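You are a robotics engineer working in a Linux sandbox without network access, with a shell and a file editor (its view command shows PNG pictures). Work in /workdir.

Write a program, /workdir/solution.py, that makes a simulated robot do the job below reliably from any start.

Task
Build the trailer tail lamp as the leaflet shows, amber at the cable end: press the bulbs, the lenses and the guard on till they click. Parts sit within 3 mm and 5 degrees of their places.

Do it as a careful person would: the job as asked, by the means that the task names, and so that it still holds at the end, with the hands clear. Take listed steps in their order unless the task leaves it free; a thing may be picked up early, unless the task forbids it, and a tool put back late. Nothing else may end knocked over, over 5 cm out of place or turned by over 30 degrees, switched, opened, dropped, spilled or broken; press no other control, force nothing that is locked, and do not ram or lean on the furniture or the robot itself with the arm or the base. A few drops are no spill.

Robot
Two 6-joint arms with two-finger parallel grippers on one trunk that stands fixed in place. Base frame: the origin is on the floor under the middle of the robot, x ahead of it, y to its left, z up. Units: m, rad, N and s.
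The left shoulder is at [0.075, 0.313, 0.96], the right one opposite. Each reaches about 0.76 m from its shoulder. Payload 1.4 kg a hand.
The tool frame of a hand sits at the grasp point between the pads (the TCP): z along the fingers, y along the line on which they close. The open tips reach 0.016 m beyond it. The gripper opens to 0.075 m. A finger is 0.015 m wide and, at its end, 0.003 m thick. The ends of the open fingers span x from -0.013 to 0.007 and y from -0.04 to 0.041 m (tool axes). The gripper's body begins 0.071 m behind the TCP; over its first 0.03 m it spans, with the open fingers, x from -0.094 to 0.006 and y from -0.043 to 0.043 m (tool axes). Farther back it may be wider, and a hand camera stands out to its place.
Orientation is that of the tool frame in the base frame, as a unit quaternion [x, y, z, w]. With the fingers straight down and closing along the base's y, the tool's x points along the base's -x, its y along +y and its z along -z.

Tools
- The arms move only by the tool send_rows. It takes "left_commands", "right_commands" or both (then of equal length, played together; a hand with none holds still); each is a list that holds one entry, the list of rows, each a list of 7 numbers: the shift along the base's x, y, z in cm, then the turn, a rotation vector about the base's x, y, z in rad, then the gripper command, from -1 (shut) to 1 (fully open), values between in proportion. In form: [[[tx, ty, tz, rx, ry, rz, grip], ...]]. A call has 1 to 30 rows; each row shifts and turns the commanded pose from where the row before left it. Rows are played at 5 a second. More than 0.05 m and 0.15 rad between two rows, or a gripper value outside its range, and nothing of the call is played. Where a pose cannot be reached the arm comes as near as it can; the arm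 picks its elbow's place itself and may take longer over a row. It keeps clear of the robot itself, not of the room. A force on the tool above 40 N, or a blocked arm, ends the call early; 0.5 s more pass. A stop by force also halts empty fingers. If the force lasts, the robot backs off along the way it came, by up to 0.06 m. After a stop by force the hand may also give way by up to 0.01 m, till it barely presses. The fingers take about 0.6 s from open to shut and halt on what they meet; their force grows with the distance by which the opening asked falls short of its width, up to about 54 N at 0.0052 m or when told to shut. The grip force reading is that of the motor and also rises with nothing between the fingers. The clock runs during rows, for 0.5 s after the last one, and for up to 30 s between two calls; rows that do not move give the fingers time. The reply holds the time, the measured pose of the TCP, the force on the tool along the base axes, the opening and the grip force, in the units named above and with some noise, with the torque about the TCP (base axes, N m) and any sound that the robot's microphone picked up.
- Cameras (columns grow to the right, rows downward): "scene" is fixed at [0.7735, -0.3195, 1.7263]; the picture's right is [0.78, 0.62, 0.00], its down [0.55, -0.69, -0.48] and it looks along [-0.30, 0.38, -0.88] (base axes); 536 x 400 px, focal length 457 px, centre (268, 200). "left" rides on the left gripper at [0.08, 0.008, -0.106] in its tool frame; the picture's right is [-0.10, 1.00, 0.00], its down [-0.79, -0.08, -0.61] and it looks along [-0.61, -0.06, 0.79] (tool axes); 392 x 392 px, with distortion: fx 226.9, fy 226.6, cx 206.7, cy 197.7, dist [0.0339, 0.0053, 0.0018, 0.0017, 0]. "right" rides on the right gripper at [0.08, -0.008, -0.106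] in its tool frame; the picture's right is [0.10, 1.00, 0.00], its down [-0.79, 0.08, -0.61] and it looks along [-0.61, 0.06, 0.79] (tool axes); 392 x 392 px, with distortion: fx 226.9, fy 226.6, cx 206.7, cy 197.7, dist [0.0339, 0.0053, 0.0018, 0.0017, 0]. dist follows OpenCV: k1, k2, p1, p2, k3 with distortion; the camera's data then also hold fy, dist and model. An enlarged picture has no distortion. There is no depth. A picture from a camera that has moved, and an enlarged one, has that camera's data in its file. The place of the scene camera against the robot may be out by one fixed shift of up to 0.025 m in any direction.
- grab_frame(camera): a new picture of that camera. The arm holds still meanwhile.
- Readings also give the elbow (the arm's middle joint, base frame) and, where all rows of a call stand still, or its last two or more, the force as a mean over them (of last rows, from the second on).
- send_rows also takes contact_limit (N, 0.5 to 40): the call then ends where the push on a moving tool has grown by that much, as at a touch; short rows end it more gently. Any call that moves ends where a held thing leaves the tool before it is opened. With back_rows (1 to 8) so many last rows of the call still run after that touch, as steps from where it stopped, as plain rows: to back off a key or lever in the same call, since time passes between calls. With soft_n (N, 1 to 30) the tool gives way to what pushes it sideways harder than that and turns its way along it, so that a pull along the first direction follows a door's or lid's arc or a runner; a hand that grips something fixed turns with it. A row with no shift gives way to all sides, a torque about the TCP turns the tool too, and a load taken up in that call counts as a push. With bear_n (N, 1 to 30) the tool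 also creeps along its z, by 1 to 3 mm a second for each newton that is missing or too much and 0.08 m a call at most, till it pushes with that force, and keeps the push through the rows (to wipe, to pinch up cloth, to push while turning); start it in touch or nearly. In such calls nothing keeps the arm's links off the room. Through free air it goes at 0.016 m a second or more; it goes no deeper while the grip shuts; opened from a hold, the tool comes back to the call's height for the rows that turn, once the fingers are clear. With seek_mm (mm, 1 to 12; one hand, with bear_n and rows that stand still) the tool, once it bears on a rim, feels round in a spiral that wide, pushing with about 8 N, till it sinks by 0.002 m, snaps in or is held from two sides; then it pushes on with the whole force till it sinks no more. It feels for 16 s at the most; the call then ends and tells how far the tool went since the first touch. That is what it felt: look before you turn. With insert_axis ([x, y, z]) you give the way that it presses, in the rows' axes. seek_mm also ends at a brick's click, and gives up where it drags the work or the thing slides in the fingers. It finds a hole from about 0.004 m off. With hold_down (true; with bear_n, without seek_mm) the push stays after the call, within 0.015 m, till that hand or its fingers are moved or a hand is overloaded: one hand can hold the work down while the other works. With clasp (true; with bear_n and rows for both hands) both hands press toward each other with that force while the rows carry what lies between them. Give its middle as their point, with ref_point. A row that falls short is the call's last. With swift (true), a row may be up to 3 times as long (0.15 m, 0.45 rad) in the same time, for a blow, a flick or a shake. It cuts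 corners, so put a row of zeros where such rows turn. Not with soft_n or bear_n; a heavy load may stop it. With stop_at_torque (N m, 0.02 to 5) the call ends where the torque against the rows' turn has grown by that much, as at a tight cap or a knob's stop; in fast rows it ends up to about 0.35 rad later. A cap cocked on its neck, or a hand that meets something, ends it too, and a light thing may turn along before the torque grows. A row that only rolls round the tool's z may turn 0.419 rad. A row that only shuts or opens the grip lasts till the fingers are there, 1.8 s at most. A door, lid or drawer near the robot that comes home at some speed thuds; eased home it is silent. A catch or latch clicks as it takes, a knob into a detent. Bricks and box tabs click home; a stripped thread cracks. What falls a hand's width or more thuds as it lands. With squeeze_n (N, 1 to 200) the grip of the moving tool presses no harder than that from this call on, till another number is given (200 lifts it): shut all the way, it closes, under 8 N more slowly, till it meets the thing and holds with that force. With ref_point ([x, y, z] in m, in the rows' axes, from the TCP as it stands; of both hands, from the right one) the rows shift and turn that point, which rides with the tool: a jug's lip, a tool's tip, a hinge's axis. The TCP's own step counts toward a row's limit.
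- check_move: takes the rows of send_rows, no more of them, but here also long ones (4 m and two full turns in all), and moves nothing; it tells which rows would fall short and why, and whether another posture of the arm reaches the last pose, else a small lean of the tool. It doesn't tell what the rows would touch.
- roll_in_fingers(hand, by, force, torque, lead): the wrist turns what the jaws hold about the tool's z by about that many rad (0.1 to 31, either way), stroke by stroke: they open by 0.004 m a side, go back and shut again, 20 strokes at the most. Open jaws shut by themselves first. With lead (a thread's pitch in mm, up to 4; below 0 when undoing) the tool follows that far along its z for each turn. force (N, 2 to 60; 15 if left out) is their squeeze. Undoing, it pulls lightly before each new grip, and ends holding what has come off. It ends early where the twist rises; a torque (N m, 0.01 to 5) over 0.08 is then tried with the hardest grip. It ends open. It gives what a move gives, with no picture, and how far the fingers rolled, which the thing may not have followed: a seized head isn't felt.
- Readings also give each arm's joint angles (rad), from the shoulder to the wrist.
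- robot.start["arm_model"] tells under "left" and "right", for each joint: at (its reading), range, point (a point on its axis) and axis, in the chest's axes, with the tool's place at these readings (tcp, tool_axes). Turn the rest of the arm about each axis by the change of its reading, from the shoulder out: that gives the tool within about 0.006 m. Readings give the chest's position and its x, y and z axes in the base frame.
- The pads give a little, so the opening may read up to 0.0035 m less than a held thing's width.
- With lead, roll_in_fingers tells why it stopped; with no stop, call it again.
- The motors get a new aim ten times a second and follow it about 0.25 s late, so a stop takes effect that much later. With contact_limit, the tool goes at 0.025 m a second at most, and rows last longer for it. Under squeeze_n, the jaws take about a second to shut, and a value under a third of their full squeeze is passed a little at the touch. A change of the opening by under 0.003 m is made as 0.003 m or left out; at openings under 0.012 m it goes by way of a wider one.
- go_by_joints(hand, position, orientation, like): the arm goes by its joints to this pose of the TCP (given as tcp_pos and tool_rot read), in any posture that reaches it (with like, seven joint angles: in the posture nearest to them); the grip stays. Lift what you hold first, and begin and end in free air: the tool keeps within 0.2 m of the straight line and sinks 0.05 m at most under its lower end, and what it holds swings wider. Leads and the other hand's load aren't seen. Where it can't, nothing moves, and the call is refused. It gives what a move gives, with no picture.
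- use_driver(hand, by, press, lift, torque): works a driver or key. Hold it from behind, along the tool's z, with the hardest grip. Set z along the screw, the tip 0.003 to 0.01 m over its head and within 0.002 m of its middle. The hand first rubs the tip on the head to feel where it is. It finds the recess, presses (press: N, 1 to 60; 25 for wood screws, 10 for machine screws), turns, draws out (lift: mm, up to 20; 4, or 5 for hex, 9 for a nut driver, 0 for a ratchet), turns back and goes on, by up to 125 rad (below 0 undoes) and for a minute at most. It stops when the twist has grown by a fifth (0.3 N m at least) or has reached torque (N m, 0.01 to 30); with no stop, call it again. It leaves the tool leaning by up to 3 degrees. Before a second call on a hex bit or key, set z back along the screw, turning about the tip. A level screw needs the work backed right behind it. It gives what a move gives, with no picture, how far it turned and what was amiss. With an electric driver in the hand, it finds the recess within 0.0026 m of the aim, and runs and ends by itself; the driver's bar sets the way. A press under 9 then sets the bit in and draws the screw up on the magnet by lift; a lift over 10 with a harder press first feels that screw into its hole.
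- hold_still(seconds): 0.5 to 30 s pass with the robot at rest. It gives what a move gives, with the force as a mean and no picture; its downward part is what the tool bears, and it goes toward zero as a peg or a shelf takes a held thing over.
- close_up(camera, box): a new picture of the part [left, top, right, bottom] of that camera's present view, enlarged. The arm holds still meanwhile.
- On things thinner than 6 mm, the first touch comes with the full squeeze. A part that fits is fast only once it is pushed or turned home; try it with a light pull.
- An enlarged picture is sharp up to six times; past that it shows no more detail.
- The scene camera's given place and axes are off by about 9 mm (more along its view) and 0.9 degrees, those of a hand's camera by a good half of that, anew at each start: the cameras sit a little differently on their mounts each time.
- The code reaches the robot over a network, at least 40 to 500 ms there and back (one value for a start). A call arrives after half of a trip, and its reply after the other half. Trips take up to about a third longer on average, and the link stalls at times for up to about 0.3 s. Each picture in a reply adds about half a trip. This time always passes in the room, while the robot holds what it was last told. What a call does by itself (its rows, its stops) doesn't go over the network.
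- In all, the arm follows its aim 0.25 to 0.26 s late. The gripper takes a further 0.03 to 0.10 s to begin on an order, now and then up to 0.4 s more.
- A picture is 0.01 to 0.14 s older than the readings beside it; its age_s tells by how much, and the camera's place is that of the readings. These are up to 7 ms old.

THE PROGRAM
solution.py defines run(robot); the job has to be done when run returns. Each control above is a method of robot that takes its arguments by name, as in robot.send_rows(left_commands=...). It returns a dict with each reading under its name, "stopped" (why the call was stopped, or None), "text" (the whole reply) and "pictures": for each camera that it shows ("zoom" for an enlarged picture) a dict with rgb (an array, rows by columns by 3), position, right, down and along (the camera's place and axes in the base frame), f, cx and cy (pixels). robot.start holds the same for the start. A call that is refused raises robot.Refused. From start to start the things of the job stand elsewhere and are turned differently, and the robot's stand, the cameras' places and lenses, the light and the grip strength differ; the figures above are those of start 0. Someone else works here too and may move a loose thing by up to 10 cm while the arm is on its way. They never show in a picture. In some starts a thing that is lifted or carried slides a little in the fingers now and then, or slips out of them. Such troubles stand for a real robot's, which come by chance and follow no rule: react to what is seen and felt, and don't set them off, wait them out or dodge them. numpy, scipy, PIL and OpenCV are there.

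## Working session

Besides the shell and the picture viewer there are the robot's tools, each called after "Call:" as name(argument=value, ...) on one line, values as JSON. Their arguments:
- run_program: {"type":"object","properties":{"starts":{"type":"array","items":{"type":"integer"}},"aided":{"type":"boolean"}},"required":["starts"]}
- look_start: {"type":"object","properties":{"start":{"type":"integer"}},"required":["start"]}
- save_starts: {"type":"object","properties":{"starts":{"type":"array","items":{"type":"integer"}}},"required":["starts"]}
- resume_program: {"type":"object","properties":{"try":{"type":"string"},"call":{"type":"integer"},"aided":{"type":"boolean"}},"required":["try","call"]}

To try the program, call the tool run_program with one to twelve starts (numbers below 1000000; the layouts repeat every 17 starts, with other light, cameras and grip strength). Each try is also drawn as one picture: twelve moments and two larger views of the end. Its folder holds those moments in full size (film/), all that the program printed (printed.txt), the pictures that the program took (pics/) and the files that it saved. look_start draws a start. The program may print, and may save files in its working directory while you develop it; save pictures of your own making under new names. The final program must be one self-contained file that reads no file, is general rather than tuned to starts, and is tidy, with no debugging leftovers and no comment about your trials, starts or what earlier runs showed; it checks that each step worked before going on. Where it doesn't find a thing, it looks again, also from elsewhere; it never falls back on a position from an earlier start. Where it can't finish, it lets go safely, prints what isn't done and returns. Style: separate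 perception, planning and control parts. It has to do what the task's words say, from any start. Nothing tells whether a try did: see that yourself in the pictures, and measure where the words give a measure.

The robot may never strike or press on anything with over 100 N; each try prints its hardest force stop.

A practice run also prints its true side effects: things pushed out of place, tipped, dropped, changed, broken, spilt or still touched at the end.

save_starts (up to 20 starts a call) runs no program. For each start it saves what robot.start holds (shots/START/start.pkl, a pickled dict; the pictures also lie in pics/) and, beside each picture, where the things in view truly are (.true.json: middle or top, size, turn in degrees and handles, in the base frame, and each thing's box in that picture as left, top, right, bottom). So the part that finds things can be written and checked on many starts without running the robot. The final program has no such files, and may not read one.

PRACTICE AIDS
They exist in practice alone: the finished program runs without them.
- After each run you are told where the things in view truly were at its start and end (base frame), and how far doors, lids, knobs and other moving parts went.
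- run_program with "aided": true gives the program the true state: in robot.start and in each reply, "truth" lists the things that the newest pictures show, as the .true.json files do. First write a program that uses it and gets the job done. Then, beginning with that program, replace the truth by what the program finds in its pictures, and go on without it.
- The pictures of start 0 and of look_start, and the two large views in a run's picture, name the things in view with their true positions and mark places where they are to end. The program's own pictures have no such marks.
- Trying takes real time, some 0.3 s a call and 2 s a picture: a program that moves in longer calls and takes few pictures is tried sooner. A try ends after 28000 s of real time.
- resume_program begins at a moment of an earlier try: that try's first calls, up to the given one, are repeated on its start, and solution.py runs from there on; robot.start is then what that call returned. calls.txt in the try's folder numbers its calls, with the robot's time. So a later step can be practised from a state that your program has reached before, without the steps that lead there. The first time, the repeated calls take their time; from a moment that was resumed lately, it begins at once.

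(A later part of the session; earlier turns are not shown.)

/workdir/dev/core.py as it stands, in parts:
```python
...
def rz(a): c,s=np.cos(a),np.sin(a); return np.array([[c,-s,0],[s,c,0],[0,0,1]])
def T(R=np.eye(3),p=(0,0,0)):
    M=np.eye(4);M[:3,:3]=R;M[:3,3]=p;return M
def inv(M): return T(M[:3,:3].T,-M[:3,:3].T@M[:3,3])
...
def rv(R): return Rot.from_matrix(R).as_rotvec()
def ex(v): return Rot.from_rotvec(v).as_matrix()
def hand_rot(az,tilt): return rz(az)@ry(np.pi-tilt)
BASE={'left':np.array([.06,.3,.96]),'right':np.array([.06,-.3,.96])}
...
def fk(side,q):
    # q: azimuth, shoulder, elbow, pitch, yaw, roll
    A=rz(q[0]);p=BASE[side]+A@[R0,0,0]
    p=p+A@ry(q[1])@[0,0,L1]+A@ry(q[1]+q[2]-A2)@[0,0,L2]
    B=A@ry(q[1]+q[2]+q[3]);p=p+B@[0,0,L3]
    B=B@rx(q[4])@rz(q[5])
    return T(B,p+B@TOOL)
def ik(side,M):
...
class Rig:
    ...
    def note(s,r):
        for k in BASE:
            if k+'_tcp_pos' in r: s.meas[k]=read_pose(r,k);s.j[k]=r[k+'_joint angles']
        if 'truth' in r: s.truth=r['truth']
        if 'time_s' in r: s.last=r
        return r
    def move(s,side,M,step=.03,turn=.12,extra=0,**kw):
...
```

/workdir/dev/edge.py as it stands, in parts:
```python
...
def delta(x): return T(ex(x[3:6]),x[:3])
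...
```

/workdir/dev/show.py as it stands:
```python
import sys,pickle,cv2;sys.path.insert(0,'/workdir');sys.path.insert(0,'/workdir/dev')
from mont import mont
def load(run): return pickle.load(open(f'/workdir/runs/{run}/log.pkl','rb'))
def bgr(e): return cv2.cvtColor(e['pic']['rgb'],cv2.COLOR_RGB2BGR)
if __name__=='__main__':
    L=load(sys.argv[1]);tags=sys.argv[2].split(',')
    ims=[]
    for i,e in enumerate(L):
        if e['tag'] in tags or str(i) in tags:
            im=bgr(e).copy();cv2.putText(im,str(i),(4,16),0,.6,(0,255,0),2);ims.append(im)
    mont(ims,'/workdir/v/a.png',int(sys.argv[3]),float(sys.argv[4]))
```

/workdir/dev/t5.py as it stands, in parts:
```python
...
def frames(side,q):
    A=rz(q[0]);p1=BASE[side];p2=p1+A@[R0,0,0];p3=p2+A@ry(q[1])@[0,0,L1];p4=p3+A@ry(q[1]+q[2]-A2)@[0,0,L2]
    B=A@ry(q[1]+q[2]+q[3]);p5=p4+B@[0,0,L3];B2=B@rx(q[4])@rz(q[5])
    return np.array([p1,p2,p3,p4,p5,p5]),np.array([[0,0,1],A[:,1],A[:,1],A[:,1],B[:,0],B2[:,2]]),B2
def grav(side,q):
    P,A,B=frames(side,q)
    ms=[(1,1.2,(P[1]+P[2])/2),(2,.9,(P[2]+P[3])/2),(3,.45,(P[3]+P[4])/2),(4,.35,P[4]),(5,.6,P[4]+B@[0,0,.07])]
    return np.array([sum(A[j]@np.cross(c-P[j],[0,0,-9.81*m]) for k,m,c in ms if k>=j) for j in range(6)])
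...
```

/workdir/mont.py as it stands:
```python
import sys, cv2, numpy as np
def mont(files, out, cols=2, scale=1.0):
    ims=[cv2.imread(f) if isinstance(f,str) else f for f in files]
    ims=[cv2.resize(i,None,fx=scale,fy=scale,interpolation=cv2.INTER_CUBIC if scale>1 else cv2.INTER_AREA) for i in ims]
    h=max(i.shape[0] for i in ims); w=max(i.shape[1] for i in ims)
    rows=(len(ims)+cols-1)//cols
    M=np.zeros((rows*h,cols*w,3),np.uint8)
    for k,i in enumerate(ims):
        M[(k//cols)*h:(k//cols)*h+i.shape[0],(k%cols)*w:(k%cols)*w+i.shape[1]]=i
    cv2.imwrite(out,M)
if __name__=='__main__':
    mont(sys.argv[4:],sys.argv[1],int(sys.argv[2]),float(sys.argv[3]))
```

Call:
run_program(starts=[9])

```text
start 9: the program ran to its end; ended at 168 s after 201 calls; force stops 0; side effects: none; picture: runs/005_start9/film.png
truly, at the start (base frame, m): tail lamp housing middle [0.446, 0.087, 0.757], turned -94.0 degrees; reflector middle [0.32, 0.251, 0.751], turned -35.0 degrees; reflector middle [0.602, 0.324, 0.751], turned -48.0 degrees; reflector middle [0.461, 0.396, 0.751], turned -17.0 degrees; reflector middle [0.525, 0.321, 0.751], turned -82.0 degrees; amber bulb middle [0.262, 0.012, 0.75], turned -110.0 degrees; amber lens middle [0.428, -0.269, 0.763], turned 174.0 degrees; clear bulb middle [0.246, 0.159, 0.75], turned -169.0 degrees; red lens middle [0.574, -0.367, 0.763], turned -102.0 degrees; clear bulb middle [0.33, -0.13, 0.75], turned -126.0 degrees; red lens middle [0.454, -0.182, 0.763], turned -7.0 degrees; clear bulb middle [0.257, -0.046, 0.75], turned -132.0 degrees; white lens middle [0.608, -0.118, 0.763], turned -36.0 degrees; stone guard middle [0.567, 0.097, 0.771], turned -82.0 degrees
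truly, at the end (base frame, m): tail lamp housing middle [0.446, 0.087, 0.757], turned -94.0 degrees; reflector middle [0.32, 0.251, 0.751], turned -35.0 degrees; reflector middle [0.602, 0.324, 0.751], turned -48.0 degrees; reflector middle [0.461, 0.396, 0.751], turned -17.0 degrees; reflector middle [0.525, 0.321, 0.751], turned -82.0 degrees; amber bulb middle [0.262, 0.012, 0.75], turned -110.0 degrees; amber lens middle [0.428, -0.269, 0.763], turned 174.0 degrees; clear bulb middle [0.246, 0.159, 0.75], turned -169.0 degrees; red lens middle [0.574, -0.367, 0.763], turned -102.0 degrees; red lens middle [0.454, -0.182, 0.763], turned -7.0 degrees; clear bulb middle [0.257, -0.046, 0.75], turned -132.0 degrees; white lens middle [0.608, -0.118, 0.763], turned -36.0 degrees; stone guard middle [0.567, 0.097, 0.771], turned -82.0 degrees
603, 0.798, 0.004, 0.004]
left_contact_force: [0.4, 0.2, -0.1]
left_mean force: [0.14, -0.23, -0.16]
left_wrist_torque: [-0.01, -0.01, 0.02]
left_width: 0.075
left_grip_force: 0.0
left_joint angles: [-1.279, 0.192, 0.0, 1.536, 1.401, 1.573, 0.016]
left_elbow: [0.0799, 0.3671, 1.219]
right_tcp_pos: [0.3638, -0.3999, 0.754]
right_tool_rot: [0.0, 1.0, -0.003, 0.005]
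right_contact_force: [-3.6, 2.2, 17.4]
right_mean force: [-1.83, 1.01, 9.11]
right_wrist_torque: [0.12, 0.21, -0.01]
right_width: 0.0
right_grip_force: 38.8
right_joint angles: [-0.278, 0.644, 0.0, 1.941, 0.545, 1.574, -0.278]
right_elbow: [0.232, -0.349, 1.171]
right joints allow a turn about the tool's z of: [2.443, -1.745]
chest position: [-0.0001, 0.0001, 0.96]
chest axes: [[1.0, 0.0, 0.0002], [0.0, 1.0, -0.0002], [-0.0002, 0.0002, 1.0]]
time_s: 166.8
left_tcp_pos: [0.1409, 0.5688, 0.9993]
left_tool_rot: [-0.603, 0.798, 0.004, 0.004]
left_contact_force: [-0.4, 0.4, -0.3]
left_mean force: [0.07, -0.34, -0.49]
left_wrist_torque: [0.01, 0.01, 0.02]
left_width: 0.075
left_grip_force: 0.1
left_joint angles: [-1.279, 0.192, 0.0, 1.536, 1.401, 1.573, 0.016]
left_elbow: [0.0799, 0.3671, 1.219]
right_tcp_pos: [0.3638, -0.4001, 0.7541]
right_tool_rot: [0.0, 1.0, -0.003, 0.005]
right_contact_force: [-3.7, 2.3, 16.5]
right_mean force: [-3.76, 1.48, 16.37]
right_wrist_torque: [0.04, 0.1, -0.04]
right_width: 0.0
right_grip_force: 38.0
right_joint angles: [-0.279, 0.644, 0.0, 1.941, 0.545, 1.574, -0.279]
right_elbow: [0.232, -0.349, 1.171]
right joints allow a turn about the tool's z of: [2.443, -1.745]
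chest position: [-0.0001, 0.0001, 0.96]
chest axes: [[1.0, 0.0, 0.0002], [0.0, 1.0, -0.0002], [-0.0002, 0.0002, 1.0]]
time_s: 167.8
left_tcp_pos: [0.1409, 0.5688, 0.9993]
left_tool_rot: [-0.603, 0.798, 0.004, 0.004]
left_contact_force: [0.1, -0.6, -0.7]
left_wrist_torque: [0.04, 0.01, 0.03]
left_width: 0.075
left_grip_force: 0.1
left_joint angles: [-1.279, 0.192, 0.0, 1.536, 1.401, 1.573, 0.016]
left_elbow: [0.0799, 0.3671, 1.219]
right_tcp_pos: [0.3615, -0.3988, 0.7555]
right_tool_rot: [-0.001, 1.0, -0.003, 0.001]
right_contact_force: [0.3, -0.6, 3.5]
right_wrist_torque: [0.0, -0.12, 0.05]
right_width: 0.0
right_grip_force: 38.4
right_joint angles: [-0.276, 0.641, 0.0, 1.943, 0.557, 1.574, -0.278]
right_elbow: [0.2311, -0.348, 1.172]
right joints allow a turn about the tool's z of: [2.443, -1.745]
chest position: [0.0, -0.0, 0.96]
chest axes: [[1.0, 0.0, 0.0001], [0.0, 1.0, -0.0001], [-0.0001, 0.0001, 1.0]]
```

```bash
cd /workdir; grep -v "^left\|^chest\|elbow\|allow\|tool_rot\|grip_f\|width\|torque\|angles" runs/005_start9/printed.txt
```

```text
joint 0 20:12.5 23:16.9 26:20.6 29:23.3 25:22.6 21:19.1 17:17.6 13:16.9 9:14.7 5:10.8 1:5.8 -3:2.6 -7:-2.5 -11:-4.5 -15:-8.2 -19:-13.8 -23:-17.7 -27:-20.2 -25:-19.7 -23:-19.7 -21:-18.7 9:4.6 10:4.8 11:7.1 12:7.1 13:10.5
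joint 1 20:6.1 23:5.7 26:9.4 29:10.5 25:11.3 21:11.1 17:11.8 13:10.9 9:11.5 5:11.5 1:9.8 -3:11.5 -7:9.1 -11:8.4 -15:-2.5 -19:-2.0 -23:-9.0 -27:-10.6 -25:-10.2 -23:-10.7 -21:-10.6 9:-6.1 10:-2.7 11:-3.5 12:-4.2 13:-4.2
joint 2 20:12.6 23:14.1 26:24.6 29:25.8 25:25.8 21:26.7 17:25.2 13:24.1 9:13.3 5:9.7 1:11.5 -3:3.0 -7:3.8 -11:-4.1 -15:-1.3 -19:-6.8 -23:-15.2 -27:-22.3 -25:-21.4 -23:-22.6 -21:-22.0 9:5.0 10:4.6 11:4.6 12:15.8 13:14.1
joint 3 20:9.0 23:15.2 26:15.6 29:15.2 25:17.5 21:16.8 17:17.8 13:14.6 9:16.3 5:14.0 1:0.5 -3:-0.3 -7:-0.5 -11:-0.9 -15:-3.6 -19:-16.6 -23:-16.9 -27:-14.7 -25:-16.9 -23:-16.9 -21:-16.7 9:-1.9 10:-2.3 11:7.5 12:9.2 13:11.9
joint 4 20:10.0 23:20.0 26:20.0 29:20.0 25:20.0 21:20.0 17:20.0 13:20.0 9:12.0 5:14.0 1:8.0 -3:8.0 -7:-4.0 -11:-4.0 -15:-4.0 -19:-8.0 -23:-8.0 -27:-22.0 -25:-20.0 -23:-20.0 -21:-20.0 9:2.0 10:2.0 11:2.0 12:2.0 13:2.0
joint 5 20:14.9 23:15.1 26:25.8 29:25.8 25:25.0 21:23.2 17:23.2 13:19.4 9:19.4 5:12.3 1:10.8 -3:5.2 -7:5.2 -11:-1.4 -15:-3.2 -19:-7.7 -23:-13.1 -27:-19.7 -25:-19.4 -23:-18.9 -21:-15.6 9:2.4 10:2.4 11:2.4 12:2.4 13:8.0
creep
[ 0.4232 -0.2982  0.8454] [  4.6575  -9.2656 -10.4041   5.6701   0.0512   2.6571]
[ 0.4231 -0.2982  0.8454] [ 4.6586 -9.6277 -9.8127  5.4407  0.0512  2.6583]
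[ 0.4231 -0.2982  0.8454] [ 4.6586 -9.6277 -9.8127  5.4407  0.0512  2.6583]
[ 0.4231 -0.2982  0.8454] [ 4.6586 -9.6277 -9.8127  5.4407  0.0512  2.6583]
cmd z 0.7780 [ 0.3638 -0.3997  0.7831] [-0.5, 0.2, 2.6] None
cmd z 0.7760 [ 0.364  -0.3998  0.7809] [2.0, 0.0, 1.8] None
cmd z 0.7740 [ 0.3635 -0.3997  0.7785] [0.5, 0.0, 1.6] None
cmd z 0.7720 [ 0.3631 -0.3996  0.7769] [-1.2, 1.1, 2.7] None
cmd z 0.7700 [ 0.3641 -0.3991  0.7747] [3.0, -0.7, 0.8] None
cmd z 0.7680 [ 0.364  -0.4001  0.7735] [0.7, 0.2, 1.9] None
cmd z 0.7660 [ 0.3635 -0.3998  0.7712] [0.7, -0.8, 2.0] None
cmd z 0.7640 [ 0.3636 -0.3998  0.7686] [0.3, 0.4, 1.3] None
cmd z 0.7620 [ 0.364  -0.4001  0.7671] [1.5, -0.4, 2.0] None
cmd z 0.7600 [ 0.3642 -0.4001  0.7646] [-0.2, -0.9, 1.6] None
cmd z 0.7580 [ 0.3627 -0.3995  0.7629] [-3.3, 1.1, 2.6] None
cmd z 0.7560 [ 0.3631 -0.3996  0.7603] [-1.4, 0.5, 3.9] None
cmd z 0.7540 [ 0.3637 -0.4     0.7592] [1.1, -0.3, 1.3] None
cmd z 0.7520 [ 0.3634 -0.4     0.7566] [-0.2, 0.8, 2.0] None
cmd z 0.7500 [ 0.3641 -0.3995  0.7554] [0.3, 0.5, 3.8] None
cmd z 0.7480 [ 0.3642 -0.3996  0.7554] [-0.1, 0.0, 3.5] None
cmd z 0.7460 [ 0.3641 -0.3998  0.7552] [-0.7, 0.4, 4.3] None
cmd z 0.7440 [ 0.3642 -0.3997  0.7551] [-1.4, 0.9, 7.6] None
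cmd z 0.7420 [ 0.3642 -0.3996  0.7549] [-1.6, 0.8, 7.8] None
cmd z 0.7400 [ 0.3641 -0.3999  0.7548] [-2.2, 1.2, 9.2] None
cmd z 0.7380 [ 0.364  -0.4     0.7546] [-2.4, 1.6, 11.0] None
cmd z 0.7360 [ 0.364  -0.4     0.7546] [-3.0, 1.2, 12.5] None
[ 0.3545 -0.397   0.7739]
time_s: 160.4
right_tcp_pos: [0.3598, -0.3988, 0.7697]
right_contact_force: [-0.9, 0.6, -0.8]
stopped in row 8 (right hand): the force on the tool changed by as much as was asked; the commanded pose now lies on the row's line, as far along as the tool got
time_s: 161.4
right_tcp_pos: [0.3599, -0.3988, 0.7697]
right_contact_force: [-0.8, 0.3, -0.4]
right_mean force: [-0.65, 0.67, -0.53]
time_s: 162.3
right_tcp_pos: [0.3557, -0.3978, 0.7845]
right_contact_force: [0.4, 0.7, -5.4]
time_s: 165.9
right_tcp_pos: [0.3638, -0.3999, 0.754]
right_contact_force: [-3.6, 2.2, 17.4]
right_mean force: [-1.83, 1.01, 9.11]
time_s: 166.8
right_tcp_pos: [0.3638, -0.4001, 0.7541]
right_contact_force: [-3.7, 2.3, 16.5]
right_mean force: [-3.76, 1.48, 16.37]
time_s: 167.8
right_tcp_pos: [0.3615, -0.3988, 0.7555]
right_contact_force: [0.3, -0.6, 3.5]
```

```bash
cd /workdir; cat > solution.py <<'EOF'
import sys;sys.path.insert(0,'/workdir/dev')
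from core import *
def path(g,side,Ms,**kw):
    rows=[];C=g.cmd[side]
    for M in Ms:
        rows.append([float(v) for v in (*((M[:3,3]-C[:3,3])*100),*rv(M[:3,:3]@C[:3,:3].T),g.grip[side])]);C=M
    r=g.note(g.r.send_rows(**{side+'_commands':[rows]},**kw));g.cmd[side]=C.copy()
    if r['stopped']: print(r['stopped'])
    D.append((ik(side,C),g.meas[side].copy(),r[side+'_joint angles'],r[side+'_contact_force'],r[side+'_wrist_torque']))
    return r
D=[]
def run(robot):
    g=Rig(robot);side='right'
    g.move('left',T(hand_rot(1.3,0),BASE['left']+[.08,.27,.04]))
    rd=lambda: ik(side,g.meas[side])
    def err(M): return '(%.1f %.1f %.1f)'%tuple((g.meas[side][:3,3]-M[:3,3])*1000)
    for M in (T(hand_rot(0,0),[.42,-.30,.84]),T(hand_rot(.2,.5),[.58,-.25,.88]),T(hand_rot(1.2,0),[.3,-.2,.84])):
        g.move(side,M,extra=2);q0=ik(side,M)
        up=np.sign(ik(side,T(p=[0,0,.01])@M)-q0);up[up==0]=1
        for name,amp,n in (('fast',.035,1),('mid',.035,3),('slow',.035,8)):
            off=np.zeros(6);out=[]
            for it in range(7):
                path(g,side,[fk(side,q0+off+up*amp)]*2+[fk(side,q0+off+up*amp*(1-(k+1)/n)) for k in range(n)]);out.append(err(M))
                off-=(rd()-q0)*(1 if it==0 else .5)
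            print(name,*out,np.round(off*1000))
        for name,n in (('vert3',3),('vert8',8)):
            off=np.zeros(6);out=[]
            for it in range(7):
                B=fk(side,q0+off)
                path(g,side,[T(p=[0,0,.024])@B]*2+[T(p=[0,0,.024*(1-(k+1)/n)])@B for k in range(n)]);out.append(err(M))
                off-=(rd()-q0)*(1 if it==0 else .5)
            print(name,*out,np.round(off*1000))
        A=np.array([.008,.016,.016,.016,.016,.012])
        for name,sc,n,hold in (('dith',2,10,1),('dith-slow',1.6,8,2),('dith-long',2,20,1)):
            off=np.zeros(6);out=[]
            for it in range(7):
                path(g,side,[fk(side,q0+off+up*A*sc*(-1)**k*(1-k/n)) for k in range(n+1) for h in range(hold)]);out.append(err(M))
                off-=(rd()-q0)*(1 if it==0 else .5)
            print(name,*out,np.round(off*1000))
    pickle.dump(D,open('D.pkl','wb'))
EOF
```

```text
(no output)
```

Call:
run_program(starts=[9], aided=true)

```text
start 9: the program ran to its end; ended at 455 s after 172 calls; force stops 0; side effects: none; picture: runs/006_start9/film.png
truly, at the start (base frame, m): tail lamp housing middle [0.446, 0.087, 0.757], turned -94.0 degrees; reflector middle [0.32, 0.251, 0.751], turned -35.0 degrees; reflector middle [0.602, 0.324, 0.751], turned -48.0 degrees; reflector middle [0.461, 0.396, 0.751], turned -17.0 degrees; reflector middle [0.525, 0.321, 0.751], turned -82.0 degrees; amber bulb middle [0.262, 0.012, 0.75], turned -110.0 degrees; amber lens middle [0.428, -0.269, 0.763], turned 174.0 degrees; clear bulb middle [0.246, 0.159, 0.75], turned -169.0 degrees; red lens middle [0.574, -0.367, 0.763], turned -102.0 degrees; clear bulb middle [0.33, -0.13, 0.75], turned -126.0 degrees; red lens middle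 [0.454, -0.182, 0.763], turned -7.0 degrees; clear bulb middle [0.257, -0.046, 0.75], turned -132.0 degrees; white lens middle [0.608, -0.118, 0.763], turned -36.0 degrees; stone guard middle [0.567, 0.097, 0.771], turned -82.0 degrees
truly, at the end (base frame, m): tail lamp housing middle [0.446, 0.087, 0.757], turned -94.0 degrees; reflector middle [0.32, 0.251, 0.751], turned -35.0 degrees; reflector middle [0.602, 0.324, 0.751], turned -48.0 degrees; reflector middle [0.461, 0.396, 0.751], turned -17.0 degrees; reflector middle [0.525, 0.321, 0.751], turned -82.0 degrees; amber bulb middle [0.262, 0.012, 0.75], turned -110.0 degrees; amber lens middle [0.428, -0.269, 0.763], turned 174.0 degrees; clear bulb middle [0.246, 0.159, 0.75], turned -169.0 degrees; red lens middle [0.574, -0.367, 0.763], turned -102.0 degrees; clear bulb middle [0.33, -0.13, 0.75], turned -126.0 degrees; red lens middle [0.454, -0.182, 0.763], turned -7.0 degrees; clear bulb middle [0.257, -0.046, 0.75], turned -132.0 degrees; white lens middle [0.608, -0.118, 0.763], turned -36.0 degrees; stone guard middle [0.567, 0.097, 0.771], turned -82.0 degrees
.9 -0.5 -0.8) (-2.7 -0.5 -0.1) (0.9 0.1 0.8) (-0.2 0.8 -0.2) (-0.5 0.8 -0.2) (1.8 -0.4 1.2) [ 4.  0.  0. -0.  4.  4.]
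dith-long (-0.6 -1.0 -0.6) (-0.1 0.0 0.3) (-0.3 0.1 1.6) (0.1 0.6 -0.6) (0.7 -0.7 0.3) (-1.0 0.2 0.4) (-0.2 0.4 -0.5) [ 3.  1. -2. -2.  4.  3.]
fast (2.4 2.3 9.9) (0.1 1.1 0.5) (-0.8 -0.6 -3.4) (0.3 -0.2 -1.1) (-0.3 -0.8 1.0) (-0.5 0.5 0.9) (1.0 0.1 1.1) [-5. 13.  9. -4. -4. -1.]
mid (1.4 0.8 6.5) (1.3 0.5 5.5) (-0.1 -0.7 0.3) (0.1 0.3 1.1) (0.0 -0.2 0.5) (-0.4 -0.6 -2.1) (-0.6 0.5 -1.7) [-2. 16.  1.  0. -5. -6.]
slow (1.8 0.1 8.7) (-1.0 0.2 -0.9) (1.3 0.0 1.5) (-0.7 -0.4 -0.7) (0.4 -1.2 0.4) (0.3 0.4 -0.4) (-0.7 0.1 -2.5) [ 0. 14.  1.  1. -3. -1.]
vert3 (1.2 -1.0 1.3) (-1.2 -0.9 -3.7) (-0.1 -1.0 0.2) (-0.4 -0.4 -1.4) (0.0 -0.3 -0.6) (-0.3 -0.2 -0.4) (0.7 -0.2 0.8) [ 5. -6.  7. -4.  1.  7.]
vert8 (0.4 -0.9 0.8) (-0.2 -1.0 -0.3) (0.1 -0.7 0.0) (-0.1 -0.7 0.0) (0.7 -0.7 1.4) (-0.2 -0.5 -1.1) (0.0 -0.1 -0.3) [ 7. -1.  5. -4.  6.  8.]
dith (-1.2 -2.4 -1.6) (0.4 0.2 -1.9) (0.8 -0.5 1.6) (0.1 -0.3 -1.0) (1.3 0.3 1.6) (-0.8 -0.2 -1.9) (-1.1 -0.2 -0.8) [  6.   1. -12.   9.   5.   5.]
dith-slow (-0.7 -3.0 -0.9) (-0.9 0.6 -4.1) (1.3 0.8 2.0) (1.1 0.3 0.8) (-1.2 -0.6 -3.4) (0.4 -1.3 2.4) (-0.4 -0.2 1.4) [ 7.  2. -8.  6.  4.  7.]
dith-long (0.2 -3.7 -1.9) (0.1 0.8 0.3) (-1.0 0.1 -1.7) (-0.2 1.6 1.8) (-1.0 0.3 -1.6) (0.0 -0.4 1.3) (0.8 0.5 0.5) [ 5.  1. -8.  7.  3.  4.]
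fast (2.5 1.2 3.4) (-0.2 -0.6 0.3) (0.4 0.4 1.1) (0.2 0.3 0.0) (0.6 0.2 0.0) (-0.2 -0.1 -0.6) (0.0 -0.3 1.3) [-1. 15.  3. -0. -4.  0.]
mid (1.4 -1.0 2.8) (0.8 0.1 0.5) (0.8 0.9 0.4) (0.1 0.3 -0.4) (0.4 0.3 0.5) (0.1 -0.8 -0.1) (-1.1 0.3 0.7) [ 1. 15. -1. -0. -7.  2.]
slow (0.6 -1.0 2.1) (1.1 1.2 1.2) (0.7 0.7 -0.3) (0.0 0.7 1.3) (-0.1 0.6 0.1) (0.1 0.1 0.1) (-0.2 0.2 0.6) [-5. 13.  1. -1. -9. -4.]
vert3 (1.7 0.8 3.3) (0.2 0.5 0.0) (0.3 0.2 0.6) (-0.8 -0.5 -0.3) (-0.1 -0.1 -0.2) (0.5 0.2 0.2) (0.6 0.5 0.2) [-2.  7.  9. -7. -4. -5.]
vert8 (2.5 1.6 3.5) (-0.7 -0.7 -0.6) (0.6 0.5 0.6) (-0.5 -0.4 0.2) (0.1 -0.2 -0.4) (-0.1 -0.1 -0.3) (0.2 0.2 0.0) [-3.  9.  5. -2. -4.  2.]
dith (-0.6 0.6 -1.4) (0.6 0.0 -0.1) (0.6 -0.8 0.9) (-0.7 -0.8 0.8) (0.3 0.4 -0.5) (-0.8 -0.1 -0.2) (0.4 -0.1 -0.6) [ 1. -3. -2.  3.  3.  1.]
dith-slow (-0.1 -1.0 -1.3) (0.2 0.6 -0.5) (0.0 -0.2 -0.3) (0.2 0.2 0.7) (1.1 0.9 1.2) (0.3 0.8 -0.2) (-0.8 -0.1 -0.7) [ 4. -5.  2.  2.  5. -0.]
dith-long (0.1 -0.5 -0.7) (0.6 0.3 -0.4) (-0.5 0.5 -0.6) (0.6 0.8 0.2) (0.1 0.9 0.4) (-1.0 0.3 -0.6) (0.4 0.9 -0.6) [-2. -8.  3.  3.  2. -6.]
```

```bash
cd /workdir/dev; cat > t6.py <<'EOF'
from core import *
exec(open('t5.py').read().split('def run')[0].split("rb'))")[1])
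D=pickle.load(open('/workdir/runs/006_start9/D.pkl','rb'))
lag=[];tau=[]
for qc,M,j,F,Tq in D:
    q=ik('right',M);P,A,B=frames('right',q)
    J=np.r_[np.cross(A,M[:3,3]-P).T,A.T];tau.append(J.T@np.r_[F,Tq]);lag.append(q-qc)
lag=np.array(lag);tau=np.array(tau)
for i in range(6):
    a=np.polyfit(lag[:,i],tau[:,i],1);print(i,a,np.corrcoef(lag[:,i],tau[:,i])[0,1],lag[:,i].std(),tau[:,i].std()/lag[:,i].std())
EOF
python3 t6.py
cat > t7.py <<'EOF'
from edge import *
from show import load
exec(open('t5.py').read().split('def run')[0])
def run(name,side,mode,h0=None):
    S=[o for o in O if o['run']==name and o['side']==side and o['inl']>.55 and o['tag']=='cal']
    if not S: return
    TC=np.mean([inv(o['meas'])@o['C'] for o in S],0)
    L=[e for e in load(name) if e['cam']==side and e['tag']=='cal'];allL=load(name)
    for o in S:
        o['q']=ik(side,o['C']@inv(TC));o['g']=grav(side,o['q']);o['lag']=o['q']-ik(side,o['cmd'])
        prev=[e for e in allL[:o['i']] if e['cam']==side and e['tag']=='cal']
        b=np.zeros(6)
        if prev:
            A=prev[-1]['cmd'][side];B=o['cmd'];w=rv(B[:3,:3]@A[:3,:3].T)
            qs=[ik(side,T(ex(w*t)@A[:3,:3],A[:3,3]+t*(B[:3,3]-A[:3,3]))) for t in np.linspace(0,1,30)]
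            for a,c in zip(qs[:-1],qs[1:]): b=np.clip(b-(c-a)/.008,-1,1)
        o['b']={'play':b,'lag':np.tanh(o['lag']/.004),'lin':o['lag']/.01,'sgn':np.tanh(o['lag']/.001)}[mode]
    def f(x):
        r=[]
        for o in S:
            q=o['q']+x[:6]+x[15:21]*o['g']+x[21:27]*o['b']
            M=T(p=BASE[side])@delta(x[27:33])@T(p=-BASE[side])@fk(side,q)@TC@delta(x[6:12])
            Mc=o['H']@T(rz(x[14]),[x[12],x[13],0])@inv(o['H'])@o['Mc']
            a=M@inv(TC);b=Mc@inv(TC)
            r.append(np.r_[(b[:3,3]-a[:3,3])*1000,np.degrees(rv(b[:3,:3]@a[:3,:3].T))*2])
        return np.r_[np.ravel(r),x[:6]/.05*.3,x[6:9]/.005*.3,x[9:12]/.01*.3,x[12:14]/.0004*.3,x[14]/.006*.3,x[15:27]/.03*.3,x[27:]/.003*.3]
    x=least_squares(f,np.zeros(33),x_scale=.01,loss='soft_l1',f_scale=.7).x
    r=f(x)[:6*len(S)].reshape(-1,6);r[:,3:]/=2
    print(name,side,mode,len(S),'rms',np.round(np.sqrt((r**2).mean(0)),2),'b',np.round(x[21:27]*1000,1),'flex',np.round(x[15:21]*1000,1),'base',np.round(x[27:]*1000,1))
for name in sorted({o['run'] for o in O}):
  for side in BASE:
    for mode in ('play','lag','lin'): run(name,side,mode)
EOF
export OMP_NUM_THREADS=1; python3 t7.py
```

```text
0 [30.7276  0.1483] 0.46823057932458245 0.004100724895253704 65.62492037296545
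1 [30.4084 -0.1163] 0.38284281472128645 0.008187349421289127 79.42777252142909
2 [63.4536 -0.0129] 0.38510460480289516 0.00648199784003586 164.7698598226982
3 [-31.945    0.1051] -0.23215016617889572 0.005275607918804728 137.60481471290336
4 [-8.4625 -0.0307] -0.34420293997545287 0.004394259301036184 24.58574941898869
5 [6.4022 0.0431] 0.474235710545997 0.004355636862317969 13.500034621128107
004_start0 left play 22 rms [0.51 0.53 0.5  0.14 0.1  0.08] b [ 2.9  1.4  0.3 -0.1  1.5  0.7] flex [-0.   0.3  0.1 14.9  8.8 -0. ] base [ 10.3   0.7  -3.   -1.  -11.1  -0. ]
004_start0 left lag 22 rms [0.5  0.58 0.45 0.14 0.11 0.06] b [ 3.5  1.6 -0.  -1.3  1.6  0.6] flex [-0.   0.7  0.2 16.8  8.7  0. ] base [ 10.2   0.4  -3.6  -1.9 -10.4  -0. ]
004_start0 left lin 22 rms [0.53 0.59 0.46 0.14 0.1  0.07] b [ 5.   1.2  0.6 -0.2  1.6  0.6] flex [ 0.   0.8 -0.7 17.3 12.6  0. ] base [ 10.5   0.4  -4.4  -1.9 -12.2  -0. ]
004_start0 right play 22 rms [0.28 0.33 0.26 0.08 0.07 0.05] b [2.7 1.1 0.2 0.6 1.2 1. ] flex [ 0.   1.5 -2.2  7.9 20.2 -0. ] base [ -1.1   0.9  -3.   -4.9 -10.2  -0. ]
004_start0 right lag 22 rms [0.23 0.28 0.31 0.08 0.09 0.05] b [ 3.8  0.9  0.1 -0.   1.2  0.9] flex [-0.   1.4 -0.7  9.9 31.6  0. ] base [ -0.7   1.   -2.6  -4.5 -10.2  -0. ]
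004_start0 right lin 22 rms [0.29 0.39 0.22 0.08 0.09 0.06] b [5.4 0.7 0.5 0.5 2.4 1. ] flex [-0.   1.6 -2.6 10.6 27.9  0. ] base [ -0.6   1.   -2.5  -4.9 -11.1  -0. ]
004_start1 right play 19 rms [0.54 0.33 0.36 0.13 0.18 0.08] b [ 3.3  0.7 -0.1  0.8  1.1  1.3] flex [ 0.  -1.3  3.2  5.8  5.9 -0. ] base [ 19.   -4.3  -0.9  -2.2 -21.3  -0. ]
004_start1 right lag 19 rms [0.54 0.5  0.28 0.12 0.18 0.11] b [ 4.5  1.3 -0.3  0.   0.8  2.2] flex [-0.   0.1  2.8 10.3 14.6 -0. ] base [ 20.4  -4.5  -0.8  -2.2 -20.8  -0. ]
004_start1 right lin 19 rms [0.55 0.44 0.31 0.12 0.18 0.09] b [6.2 0.9 0.1 0.4 0.6 1.9] flex [-0.  -0.2  2.8 10.6 13.4  0. ] base [ 20.4  -4.3  -0.7  -2.3 -20.6  -0. ]
004_start9 left play 22 rms [0.34 0.45 0.3  0.16 0.15 0.12] b [2.7 0.6 0.1 1.  1.2 1.1] flex [-0.   1.2  4.4  4.1 14.9  0. ] base [-5.1  1.6 -3.1  2.5 -9.4  0. ]
004_start9 left lag 22 rms [0.39 0.61 0.29 0.18 0.16 0.11] b [3.2 0.6 0.1 0.7 2.9 1.7] flex [ 0.   1.7  3.4  4.2  9.3 -0. ] base [ -4.    1.   -4.3   1.3 -10.3   0. ]
004_start9 left lin 22 rms [0.45 0.58 0.28 0.16 0.15 0.1 ] b [4.2 0.5 0.6 1.5 3.3 1.6] flex [-0.   1.7  2.5  5.  11.8  0. ] base [ -4.    0.7  -5.1   1.5 -12.3   0. ]
004_start9 right play 22 rms [0.43 0.37 0.2  0.12 0.13 0.05] b [2.9 1.1 0.6 0.6 1.7 0.5] flex [ 0.   0.8 -1.4  7.5  3.8 -0. ] base [ 1.6 -0.4 -1.7 -3.7 -9.2 -0. ]
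004_start9 right lag 22 rms [0.5  0.51 0.25 0.11 0.13 0.08] b [3.7 0.9 0.6 0.1 0.3 0.6] flex [-0.   0.6 -2.6  8.7 14.4 -0. ] base [ 1.8 -0.1 -2.1 -3.4 -7.6 -0. ]
004_start9 right lin 22 rms [0.5  0.5  0.16 0.11 0.14 0.08] b [4.8 0.7 0.6 0.7 0.7 0.7] flex [-0.   0.9 -3.3  9.2 15.4 -0. ] base [ 1.8  0.  -2.9 -2.4 -7.3 -0. ]
```

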